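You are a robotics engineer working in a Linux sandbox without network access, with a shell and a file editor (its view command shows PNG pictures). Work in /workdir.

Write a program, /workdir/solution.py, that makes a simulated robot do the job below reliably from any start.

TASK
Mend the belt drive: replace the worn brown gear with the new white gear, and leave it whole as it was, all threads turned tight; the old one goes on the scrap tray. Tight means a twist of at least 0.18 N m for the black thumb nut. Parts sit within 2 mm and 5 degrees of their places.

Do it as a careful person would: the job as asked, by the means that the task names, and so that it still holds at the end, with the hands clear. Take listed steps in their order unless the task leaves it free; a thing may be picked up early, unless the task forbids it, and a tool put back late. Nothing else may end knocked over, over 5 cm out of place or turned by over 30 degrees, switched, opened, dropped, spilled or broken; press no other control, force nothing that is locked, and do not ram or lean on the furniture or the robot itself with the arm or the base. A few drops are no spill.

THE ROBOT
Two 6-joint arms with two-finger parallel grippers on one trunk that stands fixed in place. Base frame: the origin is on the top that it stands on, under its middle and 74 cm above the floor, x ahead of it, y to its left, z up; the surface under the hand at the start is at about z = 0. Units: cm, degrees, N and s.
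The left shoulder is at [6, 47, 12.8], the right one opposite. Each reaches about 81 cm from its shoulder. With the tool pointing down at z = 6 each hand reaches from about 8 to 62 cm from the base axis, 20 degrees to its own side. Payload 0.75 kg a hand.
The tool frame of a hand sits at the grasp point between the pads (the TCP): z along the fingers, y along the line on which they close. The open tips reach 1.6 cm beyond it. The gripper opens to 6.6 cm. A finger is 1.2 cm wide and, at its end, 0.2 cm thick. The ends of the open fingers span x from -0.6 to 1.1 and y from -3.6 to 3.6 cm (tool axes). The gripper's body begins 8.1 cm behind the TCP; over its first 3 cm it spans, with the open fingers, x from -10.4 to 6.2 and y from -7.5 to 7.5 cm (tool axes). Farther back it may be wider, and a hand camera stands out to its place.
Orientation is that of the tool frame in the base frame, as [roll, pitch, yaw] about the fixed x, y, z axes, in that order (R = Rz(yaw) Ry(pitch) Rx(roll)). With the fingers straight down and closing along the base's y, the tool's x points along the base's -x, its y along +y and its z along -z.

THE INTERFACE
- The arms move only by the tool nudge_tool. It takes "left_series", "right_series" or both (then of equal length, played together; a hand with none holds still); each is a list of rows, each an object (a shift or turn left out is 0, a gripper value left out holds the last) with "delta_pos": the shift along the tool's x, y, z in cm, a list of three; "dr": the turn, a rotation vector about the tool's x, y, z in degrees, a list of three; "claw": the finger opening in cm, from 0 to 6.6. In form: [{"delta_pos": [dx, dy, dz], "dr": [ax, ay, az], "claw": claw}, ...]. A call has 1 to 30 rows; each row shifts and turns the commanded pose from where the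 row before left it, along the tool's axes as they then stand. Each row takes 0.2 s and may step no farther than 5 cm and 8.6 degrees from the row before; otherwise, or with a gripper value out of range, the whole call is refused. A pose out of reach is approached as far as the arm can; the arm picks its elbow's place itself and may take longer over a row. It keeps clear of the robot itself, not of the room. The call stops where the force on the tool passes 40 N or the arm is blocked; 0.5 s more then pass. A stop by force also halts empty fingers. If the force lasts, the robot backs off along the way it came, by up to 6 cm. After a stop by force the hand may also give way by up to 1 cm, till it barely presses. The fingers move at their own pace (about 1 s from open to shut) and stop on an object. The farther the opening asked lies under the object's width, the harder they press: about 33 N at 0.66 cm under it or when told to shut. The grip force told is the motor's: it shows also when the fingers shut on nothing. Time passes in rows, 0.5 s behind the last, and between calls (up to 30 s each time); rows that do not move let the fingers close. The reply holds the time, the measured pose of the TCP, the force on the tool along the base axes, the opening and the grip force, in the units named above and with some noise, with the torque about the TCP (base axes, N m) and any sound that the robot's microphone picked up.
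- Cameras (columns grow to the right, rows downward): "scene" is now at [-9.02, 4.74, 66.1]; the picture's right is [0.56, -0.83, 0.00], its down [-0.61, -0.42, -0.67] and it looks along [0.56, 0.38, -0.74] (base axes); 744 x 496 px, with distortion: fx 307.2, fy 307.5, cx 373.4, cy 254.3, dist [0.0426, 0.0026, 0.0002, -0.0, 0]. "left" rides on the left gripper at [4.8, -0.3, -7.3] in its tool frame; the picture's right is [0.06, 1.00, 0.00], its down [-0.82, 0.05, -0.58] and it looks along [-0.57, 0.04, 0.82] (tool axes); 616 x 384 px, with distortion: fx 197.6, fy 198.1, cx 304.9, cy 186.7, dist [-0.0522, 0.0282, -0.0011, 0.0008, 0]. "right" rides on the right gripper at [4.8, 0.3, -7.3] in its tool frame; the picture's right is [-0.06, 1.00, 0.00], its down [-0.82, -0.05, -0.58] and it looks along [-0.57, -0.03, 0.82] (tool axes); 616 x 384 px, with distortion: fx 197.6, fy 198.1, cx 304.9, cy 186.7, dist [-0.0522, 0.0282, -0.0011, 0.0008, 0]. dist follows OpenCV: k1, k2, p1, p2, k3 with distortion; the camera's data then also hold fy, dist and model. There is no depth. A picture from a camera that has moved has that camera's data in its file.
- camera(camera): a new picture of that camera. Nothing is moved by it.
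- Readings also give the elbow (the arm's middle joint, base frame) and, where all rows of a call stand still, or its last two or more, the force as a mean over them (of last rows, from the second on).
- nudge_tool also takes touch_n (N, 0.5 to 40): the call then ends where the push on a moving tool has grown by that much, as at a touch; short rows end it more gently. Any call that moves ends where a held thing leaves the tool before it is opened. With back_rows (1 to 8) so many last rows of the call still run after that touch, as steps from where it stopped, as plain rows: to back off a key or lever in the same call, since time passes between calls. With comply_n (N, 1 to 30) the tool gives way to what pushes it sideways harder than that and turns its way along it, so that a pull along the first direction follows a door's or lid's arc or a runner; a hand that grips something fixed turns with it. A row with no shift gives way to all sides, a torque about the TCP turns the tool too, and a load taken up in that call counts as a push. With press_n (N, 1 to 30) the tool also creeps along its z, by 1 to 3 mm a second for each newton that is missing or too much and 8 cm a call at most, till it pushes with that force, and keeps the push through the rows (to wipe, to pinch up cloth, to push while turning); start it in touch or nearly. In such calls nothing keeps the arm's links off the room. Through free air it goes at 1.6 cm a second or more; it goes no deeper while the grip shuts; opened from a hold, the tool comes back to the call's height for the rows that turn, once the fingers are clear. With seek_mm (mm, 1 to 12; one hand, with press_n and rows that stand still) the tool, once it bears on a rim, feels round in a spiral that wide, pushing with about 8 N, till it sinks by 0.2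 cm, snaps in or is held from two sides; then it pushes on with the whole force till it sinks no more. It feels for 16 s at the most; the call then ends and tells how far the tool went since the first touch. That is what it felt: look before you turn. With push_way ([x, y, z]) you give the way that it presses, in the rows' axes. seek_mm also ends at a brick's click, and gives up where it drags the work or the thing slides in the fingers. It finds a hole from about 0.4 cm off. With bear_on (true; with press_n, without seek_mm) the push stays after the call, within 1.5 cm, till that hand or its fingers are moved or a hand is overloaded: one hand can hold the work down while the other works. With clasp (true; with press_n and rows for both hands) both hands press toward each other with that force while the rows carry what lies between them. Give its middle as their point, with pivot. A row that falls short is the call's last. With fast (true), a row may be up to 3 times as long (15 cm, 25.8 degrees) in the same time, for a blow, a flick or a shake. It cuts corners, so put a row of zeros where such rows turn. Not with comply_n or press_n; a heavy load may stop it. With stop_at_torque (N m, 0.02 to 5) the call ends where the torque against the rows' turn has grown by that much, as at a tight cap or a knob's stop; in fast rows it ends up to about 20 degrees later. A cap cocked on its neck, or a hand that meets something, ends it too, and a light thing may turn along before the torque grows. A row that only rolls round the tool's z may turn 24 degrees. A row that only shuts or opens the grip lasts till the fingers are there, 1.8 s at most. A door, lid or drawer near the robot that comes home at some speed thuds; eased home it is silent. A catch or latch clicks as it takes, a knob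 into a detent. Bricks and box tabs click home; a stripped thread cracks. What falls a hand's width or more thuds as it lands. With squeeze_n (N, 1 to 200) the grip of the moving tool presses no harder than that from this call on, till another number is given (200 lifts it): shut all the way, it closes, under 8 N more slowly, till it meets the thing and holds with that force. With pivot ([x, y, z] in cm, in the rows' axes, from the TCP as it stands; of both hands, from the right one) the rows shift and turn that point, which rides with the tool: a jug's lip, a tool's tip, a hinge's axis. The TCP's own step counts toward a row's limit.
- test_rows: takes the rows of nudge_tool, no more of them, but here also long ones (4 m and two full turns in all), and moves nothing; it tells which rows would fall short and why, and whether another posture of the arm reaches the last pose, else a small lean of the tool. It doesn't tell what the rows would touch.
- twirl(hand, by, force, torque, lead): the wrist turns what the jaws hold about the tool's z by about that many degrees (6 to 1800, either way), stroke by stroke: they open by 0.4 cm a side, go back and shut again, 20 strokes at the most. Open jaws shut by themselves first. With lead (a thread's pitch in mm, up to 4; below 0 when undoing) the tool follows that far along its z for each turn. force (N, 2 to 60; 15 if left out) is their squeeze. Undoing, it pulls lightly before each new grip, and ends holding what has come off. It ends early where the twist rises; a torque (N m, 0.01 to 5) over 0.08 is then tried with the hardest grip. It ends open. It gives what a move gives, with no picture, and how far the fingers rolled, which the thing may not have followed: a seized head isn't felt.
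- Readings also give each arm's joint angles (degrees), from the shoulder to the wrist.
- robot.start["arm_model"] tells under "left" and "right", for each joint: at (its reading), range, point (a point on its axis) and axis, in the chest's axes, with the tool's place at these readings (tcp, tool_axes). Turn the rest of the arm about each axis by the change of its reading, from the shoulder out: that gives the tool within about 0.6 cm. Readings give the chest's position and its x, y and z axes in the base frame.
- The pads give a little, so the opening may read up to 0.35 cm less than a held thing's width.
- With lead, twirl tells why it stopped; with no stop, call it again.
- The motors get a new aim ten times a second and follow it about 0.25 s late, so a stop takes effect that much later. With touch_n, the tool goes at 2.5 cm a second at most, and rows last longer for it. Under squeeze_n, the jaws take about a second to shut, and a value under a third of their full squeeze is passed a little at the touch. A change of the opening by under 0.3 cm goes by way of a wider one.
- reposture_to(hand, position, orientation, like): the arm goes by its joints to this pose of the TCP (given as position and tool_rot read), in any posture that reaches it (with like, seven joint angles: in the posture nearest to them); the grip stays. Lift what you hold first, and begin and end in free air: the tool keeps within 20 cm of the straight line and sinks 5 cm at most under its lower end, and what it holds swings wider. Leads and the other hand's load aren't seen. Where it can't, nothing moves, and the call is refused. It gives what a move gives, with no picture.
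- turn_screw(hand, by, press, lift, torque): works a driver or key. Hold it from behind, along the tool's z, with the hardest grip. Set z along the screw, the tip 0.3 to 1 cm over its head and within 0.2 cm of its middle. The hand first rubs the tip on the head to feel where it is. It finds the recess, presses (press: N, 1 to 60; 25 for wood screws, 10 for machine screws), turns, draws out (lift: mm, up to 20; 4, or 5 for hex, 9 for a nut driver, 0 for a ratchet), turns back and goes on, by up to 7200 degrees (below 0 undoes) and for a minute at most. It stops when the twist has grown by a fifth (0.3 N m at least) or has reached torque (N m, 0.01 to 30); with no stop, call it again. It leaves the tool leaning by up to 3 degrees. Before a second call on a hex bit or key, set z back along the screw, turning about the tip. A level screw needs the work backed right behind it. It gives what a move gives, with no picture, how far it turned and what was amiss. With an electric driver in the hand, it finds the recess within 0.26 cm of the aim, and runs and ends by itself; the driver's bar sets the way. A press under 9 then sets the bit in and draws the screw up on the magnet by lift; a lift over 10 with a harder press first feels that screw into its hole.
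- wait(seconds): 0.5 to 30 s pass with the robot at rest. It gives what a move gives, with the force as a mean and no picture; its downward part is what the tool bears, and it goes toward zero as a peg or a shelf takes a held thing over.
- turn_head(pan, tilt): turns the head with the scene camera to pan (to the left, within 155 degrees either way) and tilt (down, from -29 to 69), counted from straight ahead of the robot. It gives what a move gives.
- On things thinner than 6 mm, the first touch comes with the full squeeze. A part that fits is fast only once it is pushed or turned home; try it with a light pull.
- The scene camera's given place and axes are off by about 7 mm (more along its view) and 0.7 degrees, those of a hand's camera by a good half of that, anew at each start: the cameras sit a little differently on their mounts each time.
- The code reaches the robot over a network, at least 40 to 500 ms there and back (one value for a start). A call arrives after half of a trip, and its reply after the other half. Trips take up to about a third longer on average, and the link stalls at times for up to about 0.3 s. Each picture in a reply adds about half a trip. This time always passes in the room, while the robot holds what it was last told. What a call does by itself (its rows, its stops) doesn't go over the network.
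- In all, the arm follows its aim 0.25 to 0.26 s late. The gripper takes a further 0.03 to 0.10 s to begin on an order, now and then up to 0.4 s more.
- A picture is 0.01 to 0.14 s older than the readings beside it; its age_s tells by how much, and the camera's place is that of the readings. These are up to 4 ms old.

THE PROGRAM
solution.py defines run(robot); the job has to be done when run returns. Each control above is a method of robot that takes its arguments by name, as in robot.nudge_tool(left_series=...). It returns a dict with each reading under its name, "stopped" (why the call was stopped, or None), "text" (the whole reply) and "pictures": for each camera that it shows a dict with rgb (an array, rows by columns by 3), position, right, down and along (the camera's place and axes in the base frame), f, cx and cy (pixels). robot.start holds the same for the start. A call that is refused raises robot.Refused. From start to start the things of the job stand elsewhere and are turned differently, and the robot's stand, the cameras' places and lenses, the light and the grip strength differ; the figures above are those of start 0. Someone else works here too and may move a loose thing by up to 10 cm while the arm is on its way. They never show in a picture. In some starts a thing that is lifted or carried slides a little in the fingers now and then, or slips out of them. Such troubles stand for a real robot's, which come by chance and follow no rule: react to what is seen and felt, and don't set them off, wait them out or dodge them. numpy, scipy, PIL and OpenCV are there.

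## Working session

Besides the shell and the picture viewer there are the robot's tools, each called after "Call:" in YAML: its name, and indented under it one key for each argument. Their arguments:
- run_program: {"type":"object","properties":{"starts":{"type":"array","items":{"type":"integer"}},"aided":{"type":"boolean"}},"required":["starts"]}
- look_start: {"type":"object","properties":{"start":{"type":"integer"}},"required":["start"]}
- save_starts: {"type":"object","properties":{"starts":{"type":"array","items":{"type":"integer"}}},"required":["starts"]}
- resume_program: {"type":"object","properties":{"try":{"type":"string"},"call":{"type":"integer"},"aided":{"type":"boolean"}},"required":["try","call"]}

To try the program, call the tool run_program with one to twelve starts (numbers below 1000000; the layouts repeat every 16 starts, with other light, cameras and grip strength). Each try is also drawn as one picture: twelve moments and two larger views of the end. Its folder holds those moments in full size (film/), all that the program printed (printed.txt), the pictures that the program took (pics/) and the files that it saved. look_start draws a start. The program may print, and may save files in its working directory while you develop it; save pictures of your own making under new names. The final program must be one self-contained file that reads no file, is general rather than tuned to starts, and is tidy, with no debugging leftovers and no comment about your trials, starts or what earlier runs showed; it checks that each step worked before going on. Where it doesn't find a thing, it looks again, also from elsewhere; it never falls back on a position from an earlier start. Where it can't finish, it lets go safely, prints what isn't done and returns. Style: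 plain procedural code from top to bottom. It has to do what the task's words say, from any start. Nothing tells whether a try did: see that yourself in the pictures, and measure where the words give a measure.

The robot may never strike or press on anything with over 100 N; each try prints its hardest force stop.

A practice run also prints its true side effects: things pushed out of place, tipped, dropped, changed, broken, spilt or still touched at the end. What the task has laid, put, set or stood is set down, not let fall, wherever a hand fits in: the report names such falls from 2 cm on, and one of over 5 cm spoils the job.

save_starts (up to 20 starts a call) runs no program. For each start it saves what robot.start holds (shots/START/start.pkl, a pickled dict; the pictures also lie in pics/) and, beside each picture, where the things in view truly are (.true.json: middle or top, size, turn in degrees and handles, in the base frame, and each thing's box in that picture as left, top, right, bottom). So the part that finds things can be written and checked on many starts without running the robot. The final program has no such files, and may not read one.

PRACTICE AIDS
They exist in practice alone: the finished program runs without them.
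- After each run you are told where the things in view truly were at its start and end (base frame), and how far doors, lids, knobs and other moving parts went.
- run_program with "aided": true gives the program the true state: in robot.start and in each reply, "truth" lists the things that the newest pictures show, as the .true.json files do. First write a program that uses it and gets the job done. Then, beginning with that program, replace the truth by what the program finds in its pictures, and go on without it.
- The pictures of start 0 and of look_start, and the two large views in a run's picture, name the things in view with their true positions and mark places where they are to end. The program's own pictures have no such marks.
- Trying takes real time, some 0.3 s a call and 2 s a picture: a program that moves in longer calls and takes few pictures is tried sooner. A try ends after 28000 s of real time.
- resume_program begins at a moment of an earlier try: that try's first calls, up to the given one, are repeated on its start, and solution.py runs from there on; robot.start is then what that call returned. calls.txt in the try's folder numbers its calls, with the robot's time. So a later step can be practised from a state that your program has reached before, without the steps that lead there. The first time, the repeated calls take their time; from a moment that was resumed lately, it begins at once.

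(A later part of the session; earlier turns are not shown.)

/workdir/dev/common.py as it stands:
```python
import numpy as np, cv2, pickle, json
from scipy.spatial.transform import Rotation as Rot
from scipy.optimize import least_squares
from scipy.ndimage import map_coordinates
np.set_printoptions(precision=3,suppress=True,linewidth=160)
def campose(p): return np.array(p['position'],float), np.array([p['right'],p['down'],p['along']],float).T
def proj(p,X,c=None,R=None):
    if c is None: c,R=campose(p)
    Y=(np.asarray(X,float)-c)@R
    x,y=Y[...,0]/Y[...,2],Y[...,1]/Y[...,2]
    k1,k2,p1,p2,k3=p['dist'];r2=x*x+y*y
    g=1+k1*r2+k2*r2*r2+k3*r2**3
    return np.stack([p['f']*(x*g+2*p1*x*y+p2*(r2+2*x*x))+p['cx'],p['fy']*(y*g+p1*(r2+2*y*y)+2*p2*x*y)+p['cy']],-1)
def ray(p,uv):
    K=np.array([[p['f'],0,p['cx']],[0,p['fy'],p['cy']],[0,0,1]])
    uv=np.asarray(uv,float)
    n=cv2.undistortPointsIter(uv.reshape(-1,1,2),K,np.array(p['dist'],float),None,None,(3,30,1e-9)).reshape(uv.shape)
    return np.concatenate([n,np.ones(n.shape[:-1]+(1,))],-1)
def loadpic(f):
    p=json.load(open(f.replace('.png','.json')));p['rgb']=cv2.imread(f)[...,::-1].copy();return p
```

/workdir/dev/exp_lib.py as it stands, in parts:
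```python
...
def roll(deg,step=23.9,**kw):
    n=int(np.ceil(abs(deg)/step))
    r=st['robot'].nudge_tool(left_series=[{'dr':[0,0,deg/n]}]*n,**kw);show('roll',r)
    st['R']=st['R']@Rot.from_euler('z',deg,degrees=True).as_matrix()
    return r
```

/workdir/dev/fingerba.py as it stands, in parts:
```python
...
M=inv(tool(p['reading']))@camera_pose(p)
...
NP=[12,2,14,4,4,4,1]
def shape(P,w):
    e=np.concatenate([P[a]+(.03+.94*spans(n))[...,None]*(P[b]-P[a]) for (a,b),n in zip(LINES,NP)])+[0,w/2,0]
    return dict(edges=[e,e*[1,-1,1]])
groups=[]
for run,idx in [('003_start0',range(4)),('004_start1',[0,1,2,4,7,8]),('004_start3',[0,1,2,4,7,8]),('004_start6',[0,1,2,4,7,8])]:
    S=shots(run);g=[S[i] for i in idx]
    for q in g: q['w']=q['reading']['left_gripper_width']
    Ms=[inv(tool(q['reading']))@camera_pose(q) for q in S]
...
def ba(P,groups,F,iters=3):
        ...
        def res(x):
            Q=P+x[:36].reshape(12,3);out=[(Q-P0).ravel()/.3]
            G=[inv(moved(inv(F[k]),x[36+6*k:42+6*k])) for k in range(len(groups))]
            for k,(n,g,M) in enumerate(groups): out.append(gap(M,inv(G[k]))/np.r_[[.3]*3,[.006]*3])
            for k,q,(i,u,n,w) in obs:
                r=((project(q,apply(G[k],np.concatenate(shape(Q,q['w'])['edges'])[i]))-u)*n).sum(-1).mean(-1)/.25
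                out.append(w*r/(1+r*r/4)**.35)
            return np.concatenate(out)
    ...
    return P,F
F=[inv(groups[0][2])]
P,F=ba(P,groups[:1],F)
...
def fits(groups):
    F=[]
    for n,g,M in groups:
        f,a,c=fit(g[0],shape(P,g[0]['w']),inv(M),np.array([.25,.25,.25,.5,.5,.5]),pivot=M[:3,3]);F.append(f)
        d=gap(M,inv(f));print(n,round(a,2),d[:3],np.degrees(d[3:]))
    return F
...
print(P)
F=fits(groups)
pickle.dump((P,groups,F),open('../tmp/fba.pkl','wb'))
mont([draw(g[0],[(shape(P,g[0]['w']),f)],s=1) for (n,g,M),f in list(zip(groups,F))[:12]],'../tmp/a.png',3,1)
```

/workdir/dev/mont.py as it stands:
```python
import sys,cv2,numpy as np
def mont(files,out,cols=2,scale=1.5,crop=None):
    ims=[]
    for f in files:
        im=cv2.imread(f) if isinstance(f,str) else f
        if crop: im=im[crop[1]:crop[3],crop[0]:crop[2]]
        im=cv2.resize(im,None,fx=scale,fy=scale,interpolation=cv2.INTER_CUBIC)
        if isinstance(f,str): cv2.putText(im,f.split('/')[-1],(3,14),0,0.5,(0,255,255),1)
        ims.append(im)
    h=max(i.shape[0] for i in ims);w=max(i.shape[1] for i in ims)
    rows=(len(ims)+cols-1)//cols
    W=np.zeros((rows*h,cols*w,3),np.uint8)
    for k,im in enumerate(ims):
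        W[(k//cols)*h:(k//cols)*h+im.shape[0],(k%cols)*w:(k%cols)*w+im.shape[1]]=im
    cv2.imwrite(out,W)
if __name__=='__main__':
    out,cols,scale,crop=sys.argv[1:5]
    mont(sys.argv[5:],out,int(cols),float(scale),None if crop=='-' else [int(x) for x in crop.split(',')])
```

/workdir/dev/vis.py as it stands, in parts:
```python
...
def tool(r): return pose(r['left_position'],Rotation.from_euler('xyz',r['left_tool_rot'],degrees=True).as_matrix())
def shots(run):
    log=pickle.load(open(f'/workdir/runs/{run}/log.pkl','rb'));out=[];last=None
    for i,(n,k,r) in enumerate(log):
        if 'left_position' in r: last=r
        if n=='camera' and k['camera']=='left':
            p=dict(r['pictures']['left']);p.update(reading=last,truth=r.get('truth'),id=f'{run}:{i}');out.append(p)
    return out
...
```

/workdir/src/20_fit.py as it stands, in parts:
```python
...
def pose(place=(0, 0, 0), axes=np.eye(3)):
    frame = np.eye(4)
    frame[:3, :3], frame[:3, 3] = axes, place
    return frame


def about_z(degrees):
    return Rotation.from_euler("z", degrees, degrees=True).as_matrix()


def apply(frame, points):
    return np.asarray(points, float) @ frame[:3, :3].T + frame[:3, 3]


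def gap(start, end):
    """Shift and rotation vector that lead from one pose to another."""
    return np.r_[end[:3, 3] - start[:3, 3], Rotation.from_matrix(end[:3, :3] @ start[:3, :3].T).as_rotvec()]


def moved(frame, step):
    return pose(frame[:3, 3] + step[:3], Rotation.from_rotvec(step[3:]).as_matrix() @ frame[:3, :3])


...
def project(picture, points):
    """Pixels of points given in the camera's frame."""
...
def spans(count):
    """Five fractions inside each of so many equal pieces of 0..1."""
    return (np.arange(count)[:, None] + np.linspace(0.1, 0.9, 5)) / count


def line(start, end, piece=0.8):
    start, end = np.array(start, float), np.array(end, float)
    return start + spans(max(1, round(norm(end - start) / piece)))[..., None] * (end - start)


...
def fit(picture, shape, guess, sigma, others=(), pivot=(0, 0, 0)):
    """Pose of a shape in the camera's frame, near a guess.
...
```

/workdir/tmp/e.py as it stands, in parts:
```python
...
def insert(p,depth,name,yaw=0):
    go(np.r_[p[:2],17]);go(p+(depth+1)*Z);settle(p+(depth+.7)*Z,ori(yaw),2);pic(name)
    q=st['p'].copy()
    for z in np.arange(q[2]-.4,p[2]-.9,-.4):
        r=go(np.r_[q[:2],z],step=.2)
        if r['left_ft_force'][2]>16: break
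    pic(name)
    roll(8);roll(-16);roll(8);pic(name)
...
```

```bash
cd /workdir/dev && python3 - <<'EOF'
s=open('fingerba.py').read()
s=s.replace("out=[(Q-P0).ravel()/.3]","out=[(Q-P).ravel()/.5]")
s=s.replace("""        f,a,c=fit(g[0],shape(P,g[0]['w']),inv(M),np.array([.25,.25,.25,.5,.5,.5]),pivot=M[:3,3]);F.append(f)""",
"""        rs=np.random.default_rng(1).normal(size=(14,3))*.3
        f,a,c=max((fit(g[0],shape(P,g[0]['w']),inv(pose(d)@M),np.array([.2,.2,.2,.3,.3,.3]),pivot=M[:3,3]) for d in rs),key=lambda o:o[1]);F.append(f)""")
s=s.replace("F=fits(groups)\n","F=fits(groups)\nP,F=ba(P,groups,F,4)\nprint(P)\nD=np.array([gap(M,inv(f)) for (n,g,M),f in zip(groups,F)]);D[:,3:]*=57.3;print(D[:4],D.mean(0),D.std(0))\n")
open('fingerba.py','w').write(s)
EOF
time python3 fingerba.py | tail -58
```

```text
 [ 1.497  0.61  -5.732]
 [-1.212  1.274 -5.392]
 [ 2.489  2.406 -4.416]
 [ 3.029  2.502 -5.493]
 [-2.038  0.883 -5.915]
 [-1.848  0.67  -6.313]]
003_start0 0.85 [-0.055 -0.045 -0.194] [-0.243 -0.02  -0.091]
004_start1 0.84 [-0.294  0.255  0.375] [-0.294  0.181 -0.127]
004_start3 0.85 [0.282 0.29  0.017] [0.125 0.038 0.024]
004_start6 0.87 [ 0.137 -0.257 -0.067] [-0.186  0.004  0.   ]
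0right 0.88 [0.09  0.167 0.025] [-0.169  0.349  0.227]
1right 0.85 [-0.37   0.358  0.057] [-0.286 -0.405 -0.063]
2left 0.87 [-0.074  0.337 -0.161] [ 0.106  0.06  -0.132]
2right 0.55 [-0.398  0.634  0.416] [-0.367  0.084 -0.624]
3right 0.83 [-0.232  0.031 -0.124] [-0.244  0.162  0.253]
4left 0.87 [-0.063 -0.326 -0.713] [ 0.004 -0.15  -0.347]
4right 0.85 [-0.128  0.203 -0.582] [ 0.157 -0.14   0.072]
5left 0.81 [-0.819 -0.062  0.506] [ 0.103 -0.138  0.111]
5right 0.89 [ 0.048  0.057 -0.048] [0.032 0.464 0.01 ]
6right 0.84 [ 0.043  0.597 -0.687] [-0.069  0.321 -0.01 ]
7left 0.78 [-0.66  -0.307  0.102] [-0.018  0.217  0.09 ]
7right 0.84 [-0.267 -0.406  0.283] [ 0.246 -0.179 -0.387]
8left 0.83 [-0.836  0.477  0.049] [ 0.636 -0.253 -0.318]
8right 0.88 [ 0.416 -0.05  -0.5  ] [ 0.173 -0.201 -0.157]
9left 0.87 [-0.207 -0.094 -0.162] [-0.455 -0.004 -0.15 ]
9right 0.85 [-0.285  0.256  0.004] [-0.141  0.271 -0.081]
10left 0.87 [ 0.146  0.114 -0.093] [-0.065  0.151 -0.151]
10right 0.85 [ 0.098 -0.338 -0.191] [0.084 0.004 0.296]
11left 0.83 [ 0.525  0.571 -0.656] [-0.265  0.449 -0.132]
11right 0.85 [ 0.193  0.157 -0.476] [ 0.347 -0.344 -0.261]
12left 0.85 [-0.294 -0.125  0.161] [-0.172 -0.221 -0.284]
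12right 0.86 [ 0.717  0.056 -0.607] [ 0.163 -0.11   0.15 ]
13left 0.61 [0.256 0.155 0.781] [-0.378  0.203  0.026]
13right 0.84 [-0.268 -0.292  0.576] [-0.15  -0.101 -0.255]
14left 0.85 [0.249 0.159 0.04 ] [-0.49   0.391  0.093]
14right 0.82 [ 0.051 -0.262  0.481] [-0.1   -0.398  0.545]
15left 0.84 [ 0.429  0.272 -0.315] [-0.085  0.009 -0.664]
15right 0.86 [ 0.13   0.526 -0.503] [-0.094 -0.051  0.091]
cost 1156.9197640419027 3929
cost 1167.4628849232095 3934
cost 1109.022107289277 3929
cost 1130.6056769433535 3917
[[ 0.813  0.055  1.729]
 [-0.157 -0.005  1.564]
 [ 1.88   2.514 -3.782]
 [-2.357  0.602 -4.488]
 [ 1.051  0.614 -4.417]
 [ 1.749  0.703 -5.161]
 [ 1.662  0.742 -5.603]
 [-1.281  0.714 -5.596]
 [ 2.406  2.614 -4.173]
 [ 3.231  2.147 -5.657]
 [-1.9    0.748 -5.862]
 [-1.627  0.617 -6.468]]
[[-0.011 -0.035 -0.127 -0.238 -0.052 -0.051]
 [-0.255  0.268  0.443 -0.253  0.206 -0.074]
 [ 0.344  0.311  0.081  0.213 -0.11   0.107]
 [ 0.172 -0.255  0.005 -0.19  -0.008  0.003]] [-0.003  0.102  0.    -0.043 -0.001 -0.05 ] [0.354 0.292 0.391 0.273 0.229 0.258]
real	1m10.315s
user	1m16.867s
sys	0m0.809s
```

View /workdir/tmp/a.png

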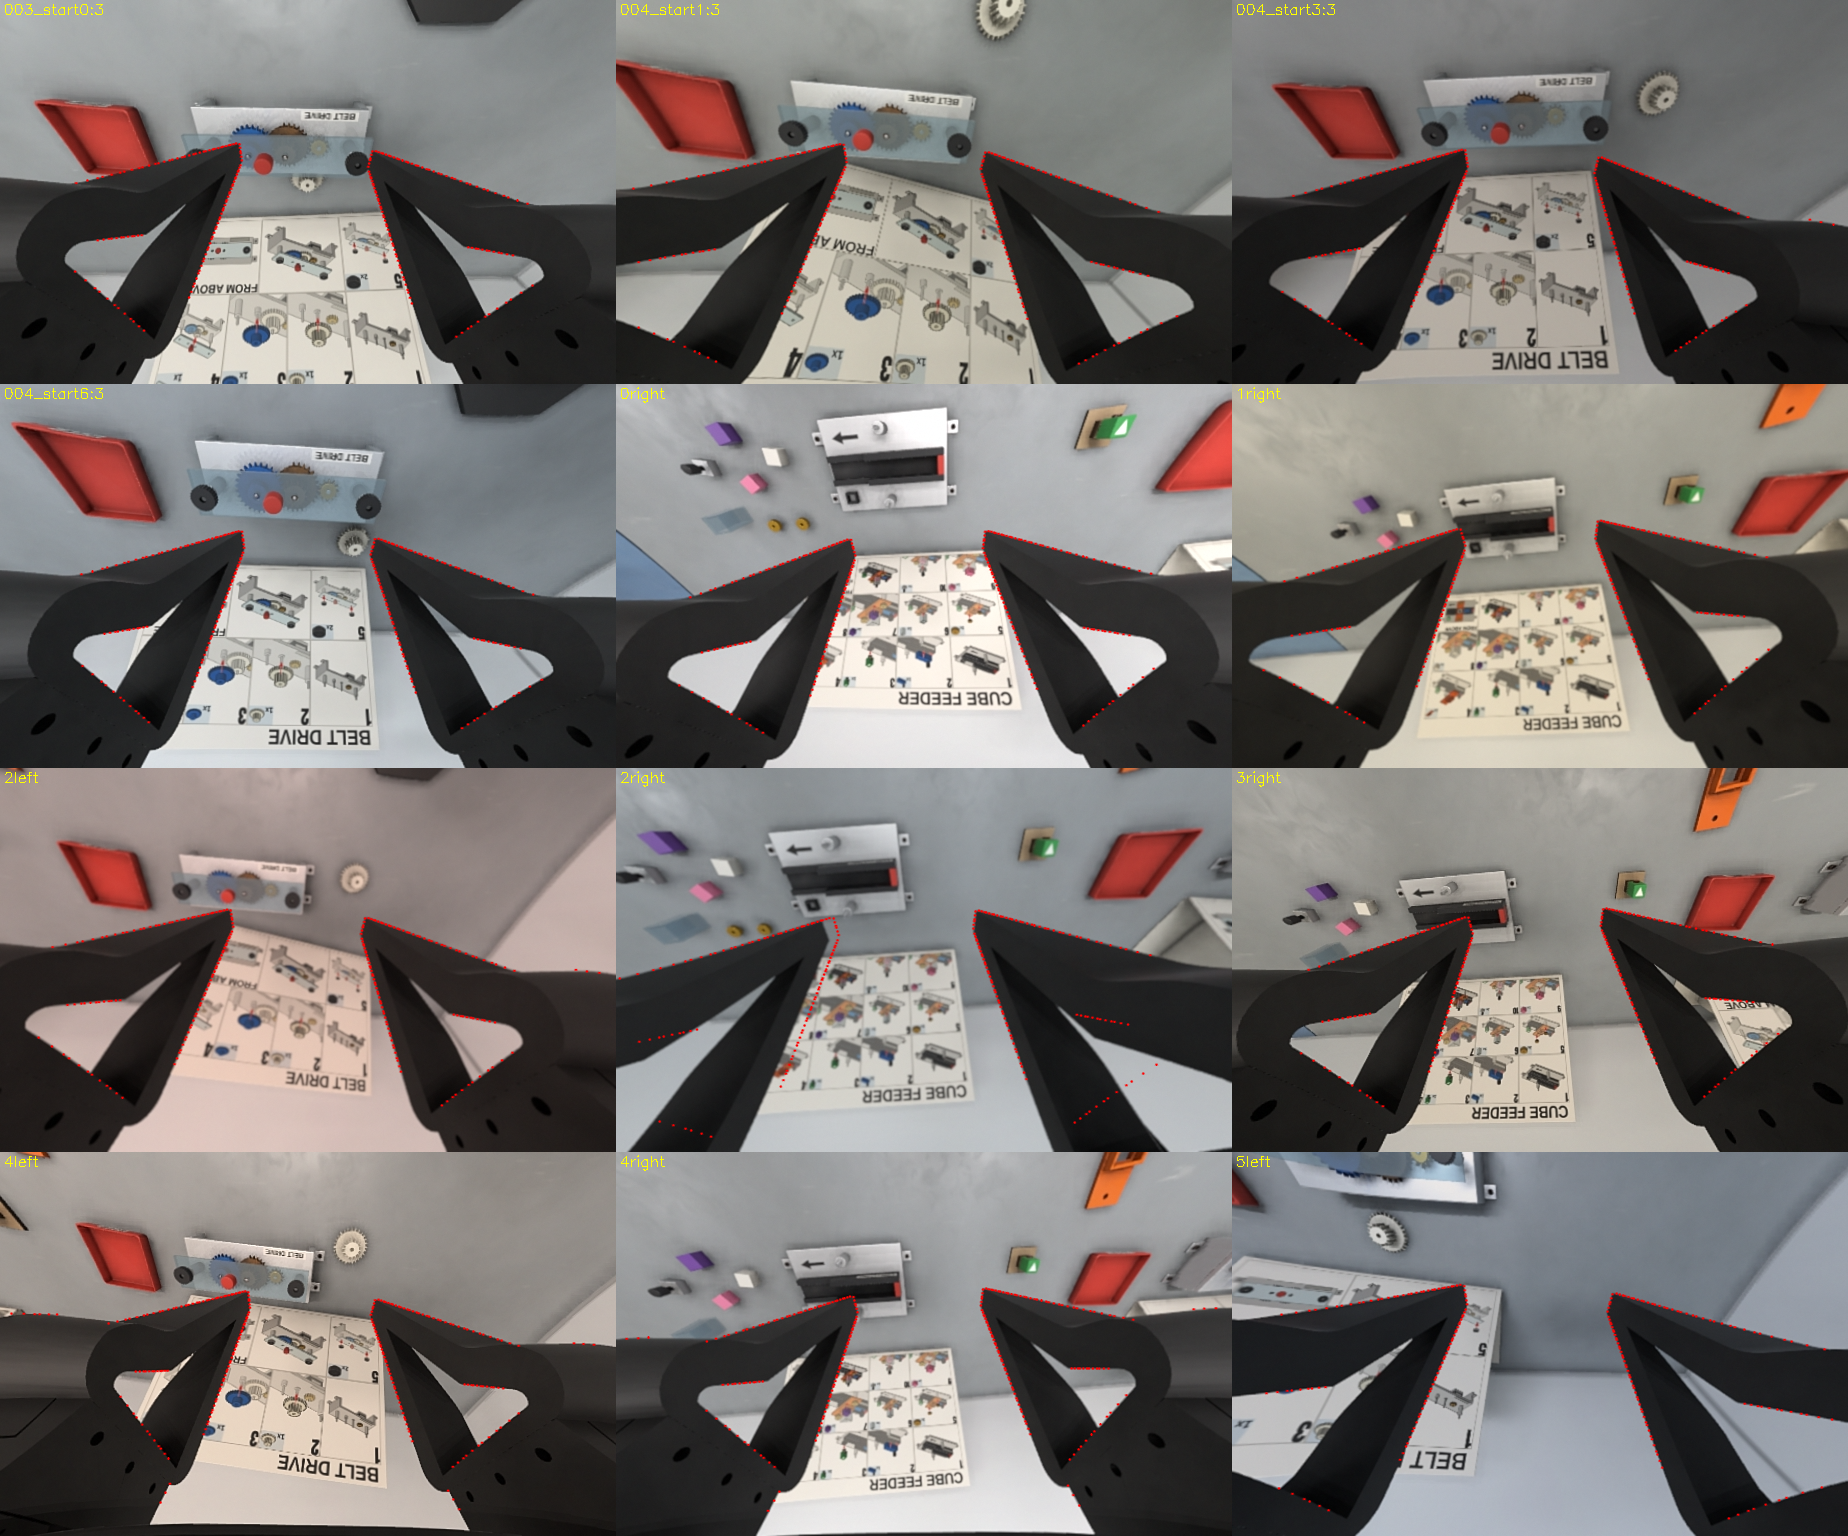

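```bash
cd /workdir && cat >> src/20_fit.py <<'EOF'


def search(picture, shape, guess, sigma, enough, others=(), pivot=(0, 0, 0), tries=40):
    """Like fit, for a rough guess: starts again at random until the picture confirms enough."""
    scale = np.r_[sigma[:3], np.radians(sigma[3:])]
    dice = np.random.default_rng(1)
    best = fit(picture, shape, guess, sigma, others, pivot)
    for attempt in range(tries):
        if best[1] > enough:
            break
        start, spread = (best[0], 0.6) if attempt % 2 else (guess, 1.2)
        start = start @ moved(pose(pivot), spread * scale * dice.normal(size=6)) @ inv(pose(pivot))
        best = max(best, fit(picture, shape, start, np.multiply(sigma, 0.5), others, pivot), key=lambda f: f[1])
    return best
EOF
cd dev && cat > fingerba2.py <<'EOF'
from vis import *
P,groups,F=pickle.load(open('../tmp/fba.pkl','rb'))
src=open('fingerba.py').read()
exec(src[src.index('def shape'):src.index('groups=[]')]);exec(src[src.index('def ba'):src.index('F=[inv(groups')])
P[2]=P[0]+.9*(P[2]-P[0]);P[7]=P[6]+.7*(P[7]-P[6]);P[6]+=.1*(P[7]-P[6]);P[5]=P[4]+.9*(P[5]-P[4])
LINES=[(0,2),(0,1),(1,3),(4,5),(6,7)];NP=[10,2,12,3,4]
F=[]
import time;t=time.time()
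for n,g,M in groups:
    f,a,c=search(g[0],shape(P,g[0]['w']),inv(M),[.45,.45,.45,.25,.25,.25],.8,pivot=M[:3,3]);F.append(f)
    d=gap(M,inv(f))
    if a<.85 or abs(d).max()>.7: print(n,round(a,2),d[:3],np.degrees(d[3:]))
print(time.time()-t)
P,F=ba(P,groups,F,3);print(P[:8])
D=np.array([gap(M,inv(f)) for (n,g,M),f in zip(groups,F)]);D[:,3:]*=57.3;print(D[:4],D.mean(0),D.std(0))
for (n,g,M),f in list(zip(groups,F))[:4]:
    for q in g:
        G=pose(inv(f)[:3,3],M[:3,:3])
        h,a,c=fit(q,shape(P,q['w']),inv(G),[.2,.2,.2,.3,.3,.3],pivot=G[:3,3]);d=gap(np.eye(4),inv(f)@h);print(q['id'],q['w'],round(a,2),d[:3],np.degrees(d[3:]))
pickle.dump((P,{n[4:]:inv(f) for (n,g,M),f in list(zip(groups,F))[:4]}),open('../tmp/mounts.pkl','wb'))
EOF
time python3 fingerba2.py
```

```text
2right 0.84 [-0.597  0.784  1.252] [-0.838 -0.108 -0.203]
3right 0.84 [-0.186  0.027 -0.06 ] [-0.196  0.12   0.216]
5left 0.87 [-0.794 -0.051  0.582] [ 0.179 -0.013  0.14 ]
6right 0.84 [ 0.078  0.597 -0.614] [-0.025  0.349 -0.019]
7left 0.81 [-0.616 -0.298  0.172] [0.051 0.164 0.112]
8left 0.84 [-0.79   0.421  0.115] [ 0.375 -0.305 -0.539]
9right 0.83 [-0.232  0.264  0.067] [-0.017  0.171 -0.068]
10right 0.84 [ 0.14  -0.365 -0.124] [-0.006 -0.027  0.177]
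12right 0.89 [ 0.744  0.033 -0.537] [ 0.119 -0.018  0.063]
13left 0.89 [ 0.981  0.171 -1.066] [-0.282  0.084  0.068]
14right 0.83 [ 0.091 -0.27   0.548] [-0.112 -0.387  0.505]
15left 0.85 [ 0.467  0.306 -0.25 ] [ 0.033  0.025 -0.533]
0.8094944953918457
cost 918.8667481979404 3305
cost 887.9749909980336 3308
cost 876.9284725144148 3308
[[ 0.811  0.047  1.745]
 [-0.166 -0.006  1.601]
 [ 1.826  2.419 -3.519]
 [-2.284  0.579 -4.221]
 [ 0.98   0.62  -4.318]
 [ 1.656  0.699 -5.035]
 [ 1.285  0.735 -5.568]
 [-0.937  0.718 -5.559]]
[[-0.02  -0.037 -0.088 -0.237 -0.076 -0.073]
 [-0.263  0.269  0.482 -0.244  0.184 -0.076]
 [ 0.336  0.308  0.12   0.206 -0.134  0.088]
 [ 0.164 -0.256  0.044 -0.196 -0.029 -0.009]] [-0.001  0.113  0.    -0.018  0.    -0.017] [0.401 0.305 0.452 0.272 0.218 0.238]
003_start0:3 6.59 0.88 [-0.002  0.001 -0.   ] [-0.022 -0.026 -0.022]
003_start0:5 4.99 0.86 [-0.    -0.001 -0.002] [ 0.002 -0.043  0.004]
003_start0:7 3.52 0.8 [-0.012  0.005  0.01 ] [-0.028 -0.005  0.032]
003_start0:9 1.99 0.86 [ 0.007 -0.004 -0.006] [ 0.04   0.023 -0.006]
004_start1:3 6.6 0.89 [ 0.003 -0.    -0.002] [-0.004  0.012 -0.012]
004_start1:5 3.96 0.79 [ 0.022 -0.    -0.013] [-0.025  0.025 -0.017]
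004_start1:7 2.03 0.76 [-0.007 -0.002  0.01 ] [0.101 0.067 0.059]
004_start1:15 6.62 0.86 [-0.003 -0.     0.001] [-0.005  0.009 -0.008]
004_start1:30 6.62 0.87 [-0.004  0.001  0.002] [-0.001  0.001 -0.01 ]
004_start1:35 6.62 0.79 [-0.003  0.001  0.001] [-0.025  0.021 -0.01 ]
004_start3:3 6.58 0.86 [ 0.004  0.001 -0.003] [ 0.028 -0.003  0.024]
004_start3:5 4.02 0.86 [-0.01  -0.001  0.007] [ 0.076 -0.011  0.063]
004_start3:7 2.0 0.82 [ 0.003 -0.004  0.002] [ 0.068  0.117 -0.   ]
004_start3:15 6.55 0.87 [-0. -0. -0.] [-0.016 -0.011 -0.018]
004_start3:30 6.55 0.88 [ 0.     0.002 -0.   ] [-0.003 -0.008  0.   ]
004_start3:35 6.55 0.84 [-0.002  0.     0.   ] [ 0.004 -0.03  -0.001]
004_start6:3 6.6 0.91 [-0.008  0.001  0.005] [-0.026 -0.023 -0.025]
004_start6:5 3.97 0.87 [ 0.01  -0.002 -0.006] [ 0.007  0.032 -0.016]
004_start6:7 2.0 0.87 [-0.002 -0.004  0.002] [ 0.057  0.017 -0.013]
004_start6:15 6.58 0.91 [-0.    -0.001 -0.   ] [-0.04  -0.014 -0.04 ]
004_start6:30 6.58 0.88 [-0.002  0.    -0.   ] [-0.01  -0.007 -0.019]
004_start6:35 6.58 0.83 [-0.002 -0.002  0.   ] [-0.069 -0.008 -0.043]
real	0m36.311s
user	0m39.727s
sys	0m0.196s
```

```bash
cd /workdir/dev && python3 -c "
from vis import *
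S=shots('004_start0')
mont([np.ascontiguousarray(p['rgb'][:250,90:530,::-1]) for p in [S[i] for i in (33,34,36,39,40,32)]],'../tmp/a.png',2,2.2)
print(S[33]['truth'])
"
```

```text
[{'name': 'white gear', 'centre': [37.6, 30.7, 1.5], 'size': [5.9, 5.9, 3.0], 'yaw': -112.0, 'tilt': 0, 'foot_top_z': [0.0, 3.0]}, {'name': 'blue gear', 'centre': [19.1, 19.9, 1.1], 'size': [5.9, 5.9, 2.2], 'yaw': -90.0, 'tilt': 0, 'foot_top_z': [0.0, 2.2]}, {'name': 'gear cover', 'centre': [30.5, 56.4, 1.4], 'size': [20.8, 5.0, 2.8], 'yaw': -89.0, 'tilt': 0, 'foot_top_z': [0.0, 2.8]}, {'name': 'black thumb nut', 'centre': [20.0, 33.9, 0.8], 'size': [2.6, 2.6, 1.5], 'yaw': 18.0, 'tilt': 0, 'foot_top_z': [0.0, 1.5]}, {'name': 'black thumb nut', 'centre': [20.1, 27.9, 0.8], 'size': [2.6, 2.6, 1.5], 'yaw': 44.0, 'tilt': 0, 'foot_top_z': [0.0, 1.5]}, {'name': 'worn brown gear', 'centre': [31.7, -0.1, 1.9], 'size': [5.9, 5.9, 3.0], 'yaw': -90.0, 'tilt': 0, 'foot_top_z': [0.4, 3.4]}, {'name': 'scrap tray', 'top': [31.5, 0.0, 0.4], 'size': [10.0, 10.0], 'yaw': -93.0}, {'name': 'drive leaflet', 'centre': [56.4, 27.8, 13.3], 'size': [42.0, 19.3, 26.5], 'yaw': -86.0, 'tilt': 0, 'foot_top_z': [0.0, 26.5]}, {'name': 'scrap tray', 'centre': [31.5, 0.0, 1.1], 'size': [11.0, 11.0, 2.2], 'yaw': -93.0, 'tilt': 0, 'foot_top_z': [0.0, 2.2]}, {'name': 'feeder leaflet', 'centre': [57.4, -54.0, 13.3], 'size': [42.0, 19.3, 26.5], 'yaw': -90.0, 'tilt': 0, 'foot_top_z': [0.0, 26.5]}, {'name': 'green sensor', 'centre': [26.5, -19.5, 2.8], 'size': [2.2, 2.4, 4.4], 'yaw': -90.0, 'tilt': 0, 'foot_top_z': [0.6, 5.0]}, {'name': 'orange bridge', 'centre': [11.0, -8.0, 1.1], 'size': [5.0, 14.0, 2.2], 'yaw': -86.0, 'tilt': 0, 'foot_top_z': [0.0, 2.2]}, {'name': 'sensor stand', 'centre': [26.5, -19.5, 0.9], 'size': [5.0, 5.0,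 1.7], 'yaw': -90.0, 'tilt': 0, 'foot_top_z': [0.0, 1.7]}]
```

View /workdir/tmp/a.png

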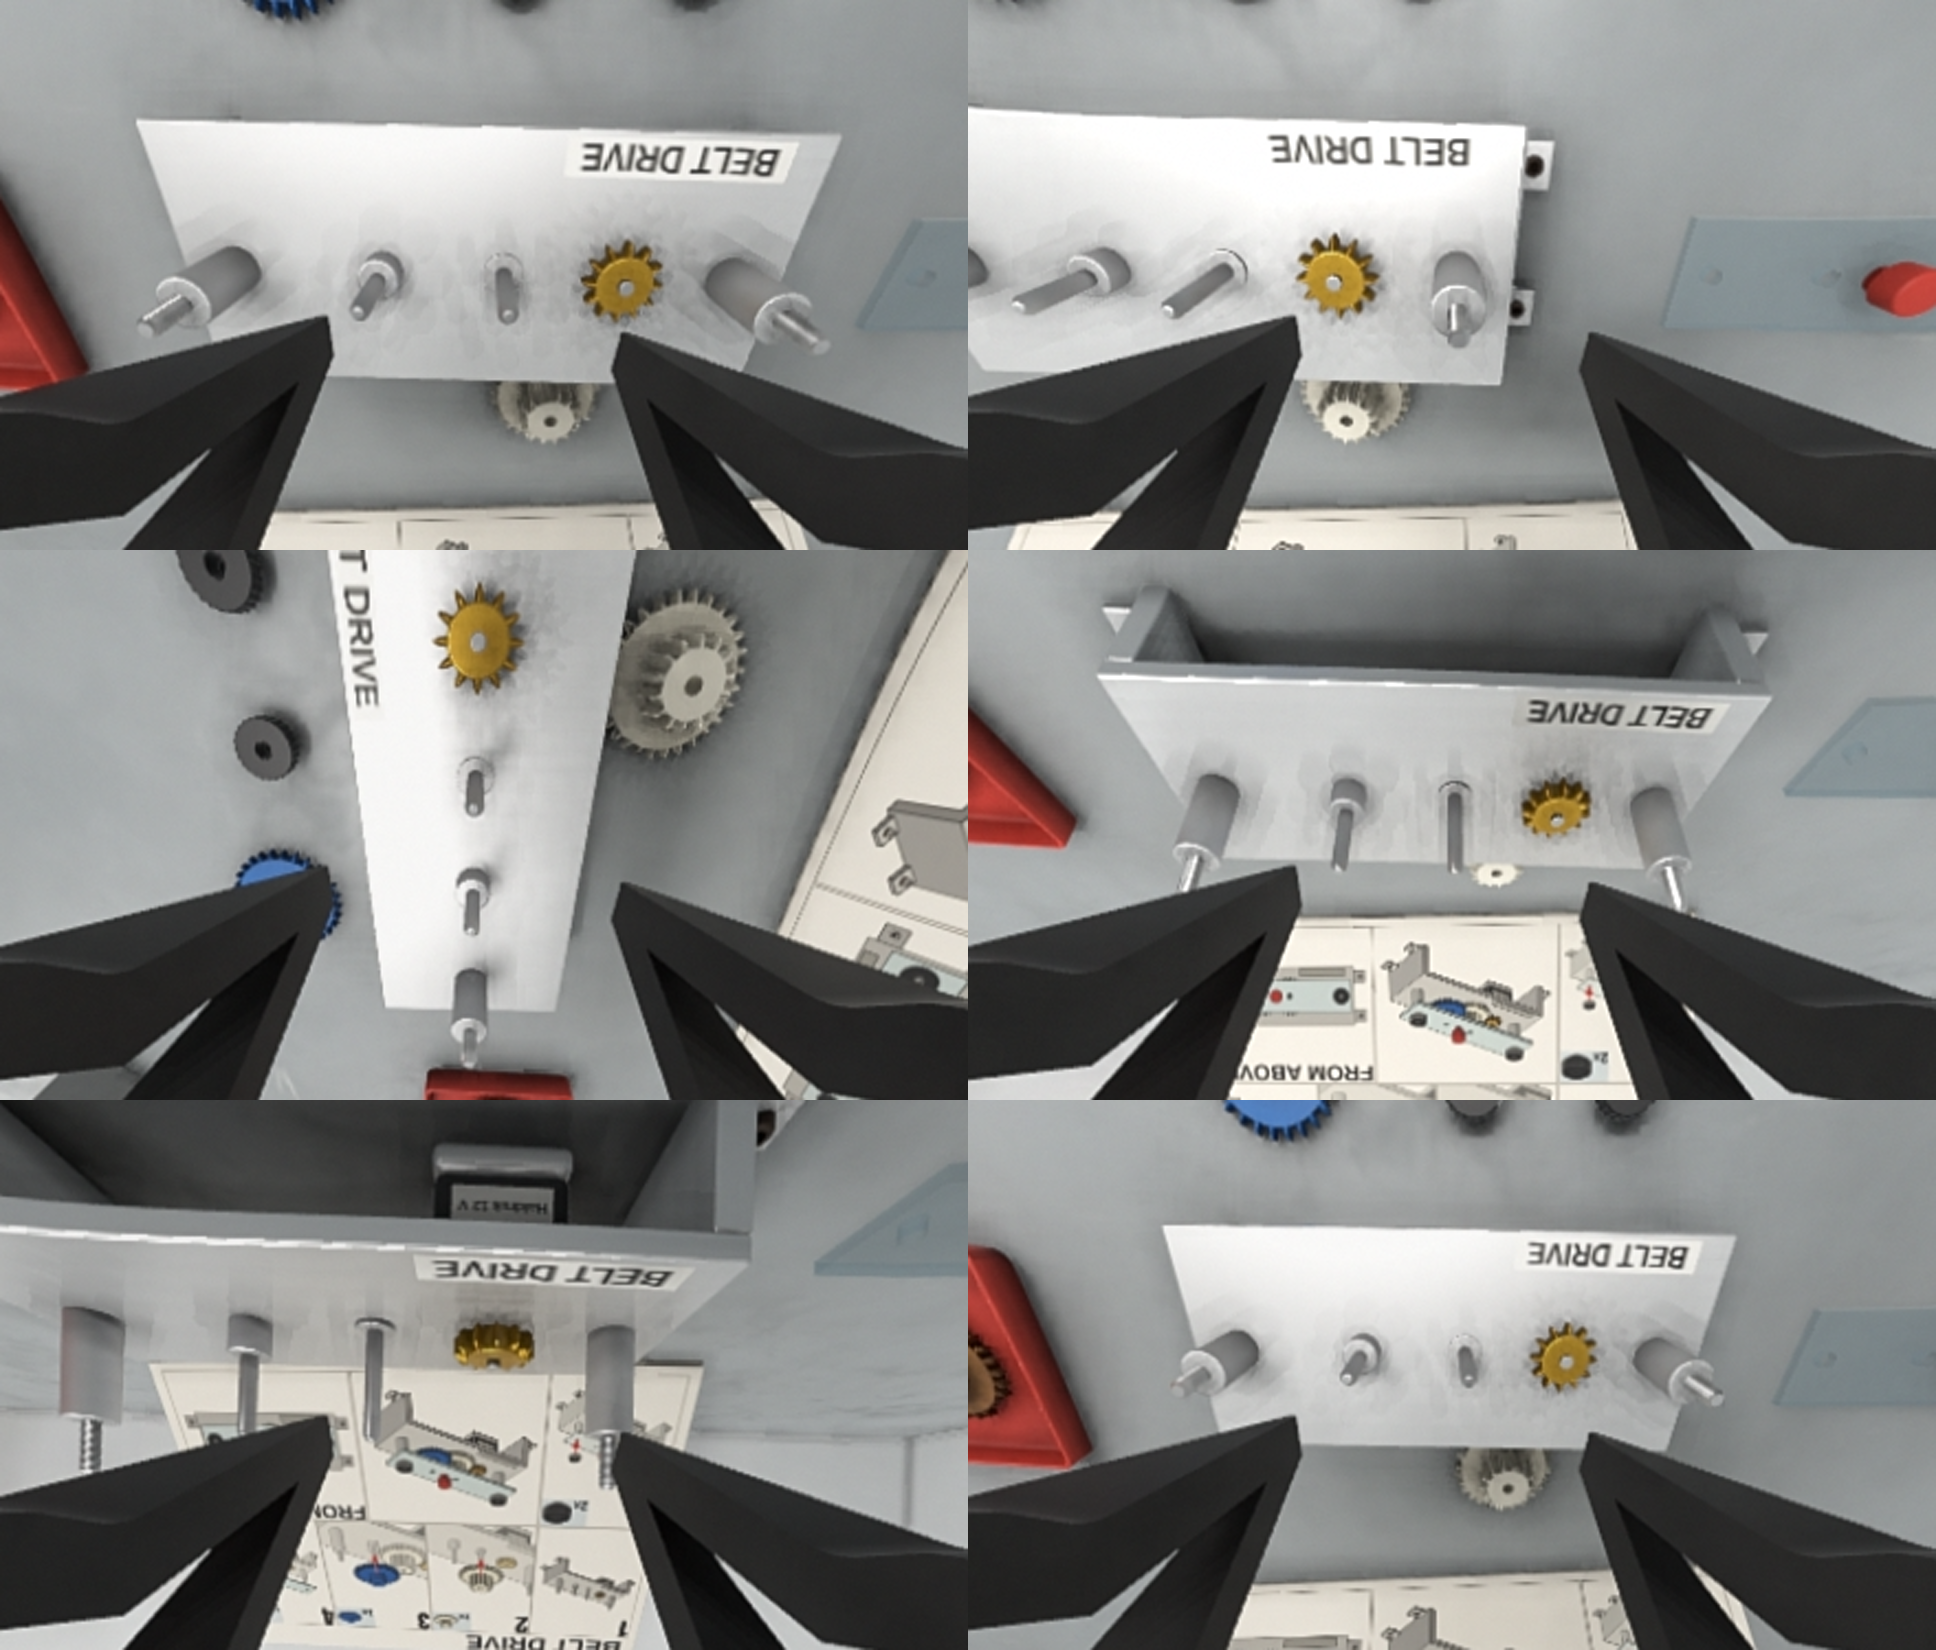

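```bash
cd /workdir/dev && cat > geo.py <<'EOF'
from vis import *
FP,MOUNTS=pickle.load(open('/workdir/tmp/mounts.pkl','rb'))
def finger_mask(p,M,w):
    ring=np.array([FP[3],FP[1],FP[0],FP[2],(2.3,2.6,-3.9),(2.3,7,-3.9),(-3,7,-7),(-3,.6,-6.5)])+[0,w/2,0]
    pts=np.concatenate([line(a,b).reshape(-1,3) for a,b in zip(ring,np.roll(ring,-1,0))])
    m=np.zeros(p['rgb'].shape[:2],np.uint8)
    for s in (1,-1): cv2.fillPoly(m,[project(p,apply(inv(M),pts*[1,s,1])).round().astype(np.int32)],1)
    return cv2.dilate(m,np.ones((7,7),np.uint8))
G0=dict(hx=4.37,hy=10.72,pz=5.15,postr=.8,postz=8.7,foot=5.2,studr=.3,studz=10.45,studt=.25,axr=.25,colr=.65,colb=6.4,pinr=.97,pinz=6.3,shr=.25,shz=6.45,piny=4.8,ay=.8,by=-3.5,
  tx=3.2,ty=11.6,tz=.4,tr=.42,sz=.5,tw=1.0,te=12.6,
  cx=2.5,cy=10.4,cz=.6,kr=1.0,kz=2.8,ky=-1.35,kf=1.0,
  nr=1.25,nz=1.5,nh=.33,nl=.55,nf=1.27,
  br=2.5,bz=.8,hr=1.1,hz=2.2,bh=.33,wr=2.5,wz=.8,pr=1.15,prz=3.0,wh=.33)
def shapes(G):
    g=type('g',(),G)
    c=[(-g.hx,-g.hy),(g.hx,-g.hy),(g.hx,g.hy),(-g.hx,g.hy)]
    def ln(a,b,n): a,b=np.array(a),np.array(b);return a+spans(n)[...,None]*(b-a)
    e=[ln((*c[i],g.pz),(*c[i-1],g.pz),22 if i%2==0 else 10) for i in range(4)]
    fl=[];so=[]
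    for s in (-1,1):
        y=8.8*s
        e+=[rim(0,y,g.postz,g.postr,10),rim(0,y,g.foot,g.postr,10),rim(0,y,g.studz,g.studt,5)]
        fl+=[(0,y,g.postr,5.3,8.6),(0,y,g.studr,8.8,10.2)];so+=[(0,y,g.postr,g.foot,g.postz),(0,y,g.studr,8.7,10.3)]
        for x in (-g.tx,g.tx):
            e+=[rim(x,s*g.ty,g.sz,g.tr,6),ln((x-g.tw,s*g.te,g.tz),(x+g.tw,s*g.te,g.tz),2)]+[ln((x+d,s*11,g.tz),(x+d,s*g.te,g.tz),2) for d in (-g.tw,g.tw)]
    e+=[rim(0,g.piny,g.pinz,g.pinr,12),rim(0,g.piny,g.shz,g.shr,6),rim(0,g.by,g.colb,g.colr,8),rim(0,g.by,g.foot,g.colr,8)]
    ax=[(0,g.ay,g.axr,5.5,8.9),(0,g.by,g.axr,6.5,8.9),(0,g.by,g.colr,5.25,6.35)]
    drive=dict(edges=e,flanks=fl+ax,solids=so+ax+[(0,4.8,1.4,5.4,6.0)],sheets=[(g.hx+.1,g.hy+.1,g.pz)])
    c=[(-g.cx,-g.cy),(g.cx,-g.cy),(g.cx,g.cy),(-g.cx,g.cy)]
    cover=dict(edges=[ln((*c[i],g.cz),(*c[i-1],g.cz),22 if i%2==0 else 6) for i in range(4)]+[rim(0,g.ky,g.kz,g.kr,16)],flanks=[(0,g.ky,g.kf,1.3,2.7)],solids=[(0,g.ky,g.kf,.6,g.kz)])
    nut=dict(edges=[rim(0,0,g.nz,g.nr,18),rim(0,0,1.5,g.nh,8),rim(0,0,g.nl,g.nf,18)],flanks=[(0,0,g.nf,.6,1.4)],solids=[(0,0,g.nf,g.nl,g.nz),(0,0,.7,0,.5)])
    blue=dict(edges=[rim(0,0,g.bz,g.br,28),rim(0,0,g.hz,g.hr,16),rim(0,0,2.2,g.bh,8),rim(0,0,g.bz,g.hr,16)],flanks=[(0,0,g.hr,.9,2.0)],solids=[(0,0,3,0,g.bz),(0,0,g.hr,g.bz,g.hz)])
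    white=dict(edges=[rim(0,0,g.wz,g.wr,28),rim(0,0,g.prz,g.pr,14),rim(0,0,3,g.wh,8)],solids=[(0,0,3,0,g.wz),(0,0,1.6,g.wz,2.8)])
    return {'drive':drive,'gear cover':cover,'black thumb nut':nut,'blue gear':blue,'white gear':white,'worn brown gear':white}
def parts(p):
    out=[]
    for t in p['truth'] or []:
        if t['name'] in ('gear cover','black thumb nut','blue gear','white gear','worn brown gear'):
            out.append((t['name'],pose(np.array(t['centre'])-[0,0,t['size'][2]/2],about_z(t['yaw']+90))))
    return out
DR={'start0':(29.5,27,0),'start1':(39.5,27,0),'start3':(39.5,17,0),'start6':(24.5,22,0)}
def load(run):
    S=shots(run);M=MOUNTS[run[4:]]
    for p in S:
        p['fingers']=finger_mask(p,M,p['reading']['left_gripper_width']);p['M']=M;p['D']=pose(DR[run[4:]])
        p['C']=tool(p['reading'])@M
    return S
EOF
cat > ../tmp/d1.py <<'EOF'
import sys; sys.path.insert(0,'/workdir/dev')
from geo import *
SH=shapes(G0);ALL=[]
for run in ['004_start0','004_start1','004_start3','004_start6','006_start0']:
    for p in load(run):
        T=tool(p['reading']);loc=inv(p['D'])@T
        if abs(loc[0,3])>7 or abs(loc[1,3])>10 or T[2,3]<7: continue
        g=inv(p['C'])@p['D']
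        for sig in ([.4,.4,.4,2,2,3],[.1,.1,.1,.5,.5,.5]):
            oth=[(SH[n],g@inv(p['D'])@f) for n,f in parts(p)]
            g,a,c=search(p,SH['drive'],g,sig,.5,oth,pivot=loc[:3,3],tries=6)
        p['F']=g;p['a']=a;ALL.append(p)
        d=gap(T,p['D']@inv(g)@inv(p['M']));s=np.sqrt(np.diag(c))
        print(p['id'][2:],round(a,2),d[:3].round(2),np.degrees(d[3:]).round(1),(s[:3]*10).round(2),np.degrees(s[3:]).round(2))
pickle.dump(ALL,open('/workdir/tmp/all.pkl','wb'))
EOF
time python3 ../tmp/d1.py | awk 'NR%2==0'
```

```text
4_start0:54 0.62 [-0.08  0.06 -0.29] [-0.8  1.1 -1.9] [0.27 0.33 0.29] [0.29 0.23 0.18]
4_start0:58 0.56 [ 0.02  0.03 -0.38] [-1.5  0.4 -2.3] [0.3  0.21 0.35] [0.11 0.16 0.05]
4_start0:80 0.51 [ 0.25  0.07 -0.16] [-0.2  3.4 -2.3] [0.3  0.23 0.34] [0.14 0.25 0.06]
4_start0:129 0.56 [-0.07  0.03 -0.12] [ 0.   0.7 -2. ] [0.21 0.17 0.3 ] [0.1  0.13 0.06]
4_start0:146 0.6 [-0.11  0.05 -0.03] [-0.4  0.1 -2. ] [0.21 0.3  0.15] [0.14 0.15 0.05]
4_start0:152 0.59 [-0.15  0.07 -0.04] [-0.4 -0.5 -2. ] [0.12 0.21 0.11] [0.11 0.13 0.05]
4_start0:156 0.58 [-0.16  0.07 -0.03] [-0.4 -0.1 -2. ] [0.22 0.28 0.14] [0.13 0.16 0.05]
4_start0:173 0.59 [-0.09  0.03 -0.06] [-0.1  0.  -1.9] [0.16 0.21 0.17] [0.12 0.15 0.05]
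4_start0:179 0.59 [-0.07  0.04 -0.05] [-0.1 -0.2 -1.8] [0.1  0.17 0.14] [0.1  0.16 0.05]
4_start0:183 0.61 [-0.14  0.08 -0.04] [-0.3 -0.6 -2. ] [0.14 0.18 0.16] [0.11 0.14 0.05]
4_start0:200 0.62 [-0.12  0.06 -0.03] [-0.4 -0.3 -1.9] [0.1  0.17 0.09] [0.1  0.12 0.05]
4_start0:206 0.61 [-0.02  0.17 -0.07] [-0.7  0.9 -1.7] [0.09 0.18 0.09] [0.1  0.17 0.05]
4_start0:210 0.65 [-0.13  0.03 -0.  ] [-0.4 -0.4 -1.9] [0.1  0.16 0.09] [0.09 0.13 0.04]
4_start0:225 0.64 [-0.06  0.05 -0.07] [-0.5  0.7 -2.2] [0.26 0.29 0.16] [0.13 0.14 0.05]
4_start0:229 0.59 [-0.04  0.   -0.17] [-1.   0.2 -2.1] [0.17 0.1  0.22] [0.07 0.12 0.04]
4_start0:233 0.73 [-0.04 -0.1  -0.3 ] [-0.7  0.6 -1.9] [0.25 0.32 0.24] [0.18 0.16 0.07]
4_start0:237 0.71 [-0.04  0.09 -0.23] [-0.1  0.9 -2. ] [0.25 0.31 0.25] [0.17 0.16 0.06]
4_start0:241 0.57 [ 0.15  0.47 -0.02] [ 2.3  1.1 -0.8] [0.17 0.22 0.14] [0.06 0.11 0.11]
4_start1:3 0.61 [ 0.88  0.61 -0.09] [0.3 5.1 1.5] [0.77 0.71 0.42] [0.19 0.24 0.1 ]
4_start1:7 0.59 [ 0.64  0.62 -0.08] [0.3 4.4 1.4] [0.72 0.69 0.42] [0.18 0.22 0.09]
4_start1:15 0.53 [-0.03  0.49 -0.45] [-0.1  1.9  1.7] [0.44 0.54 0.24] [0.21 0.24 0.06]
4_start1:25 0.45 [ 0.25  0.76 -0.61] [0.5 2.8 1.6] [0.3  0.29 0.26] [0.12 0.16 0.06]
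4_start1:35 0.68 [ 0.15  0.55 -0.29] [1.1 3.5 1.8] [0.58 0.57 0.34] [0.21 0.26 0.09]
4_start3:5 0.56 [ 0.04 -0.43 -0.38] [-1.  -4.2 -5.4] [0.67 0.72 0.43] [0.19 0.21 0.09]
4_start3:9 0.57 [ 0.08 -0.1  -0.5 ] [-2.1 -4.2 -5.8] [0.69 0.7  0.43] [0.18 0.21 0.09]
4_start3:20 0.5 [ 0.14 -0.53 -0.18] [ 0.1 -3.7 -5.9] [0.27 0.21 0.28] [0.1  0.15 0.05]
4_start3:30 0.64 [-0.06 -0.64 -0.35] [-1.3 -3.7 -5.5] [0.52 0.48 0.32] [0.2  0.24 0.08]
4_start6:3 0.32 [-0.26  0.11 -0.46] [-1.5  1.3 -0.3] [0.42 0.44 0.4 ] [0.12 0.13 0.1 ]
4_start6:7 0.31 [-0.14  0.09 -0.11] [-2.7  2.  -0.5] [0.42 0.44 0.42] [0.12 0.13 0.1 ]
4_start6:15 0.58 [ 0.26 -0.81 -0.29] [-0.1 -4.9 -1.4] [0.38 0.4  0.23] [0.17 0.21 0.06]
4_start6:25 0.45 [ 0.66 -1.11 -0.07] [-1.4 -0.6 -1.7] [0.28 0.24 0.28] [0.11 0.14 0.05]
4_start6:35 0.71 [ 0.28 -0.84 -0.29] [ 0.1 -4.3 -1.2] [0.57 0.53 0.29] [0.2  0.26 0.08]
6_start0:44 0.61 [-0.03  0.1  -0.05] [-0.4  0.6 -1.7] [0.08 0.15 0.09] [0.08 0.16 0.04]
6_start0:51 0.63 [-0.14  0.05 -0.02] [-0.5 -0.6 -1.9] [0.12 0.2  0.11] [0.11 0.14 0.05]
6_start0:83 0.6 [-0.07  0.03 -0.09] [ 0.1 -0.  -1.6] [0.1  0.17 0.14] [0.1  0.16 0.05]
6_start0:90 0.61 [-0.15  0.09 -0.04] [-0.4 -0.5 -2. ] [0.16 0.23 0.16] [0.12 0.15 0.05]
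6_start0:119 0.56 [-0.15  0.03 -0.03] [-0.3 -0.5 -2. ] [0.13 0.21 0.11] [0.11 0.13 0.05]
6_start0:126 0.6 [-0.16  0.09 -0.01] [-0.5 -0.  -2. ] [0.22 0.3  0.15] [0.14 0.15 0.06]
6_start0:152 0.56 [-0.05 -0.12 -0.09] [ 0.3  0.1 -1.8] [0.24 0.18 0.26] [0.11 0.18 0.05]
real	0m11.506s
user	0m11.224s
sys	0m0.424s
```

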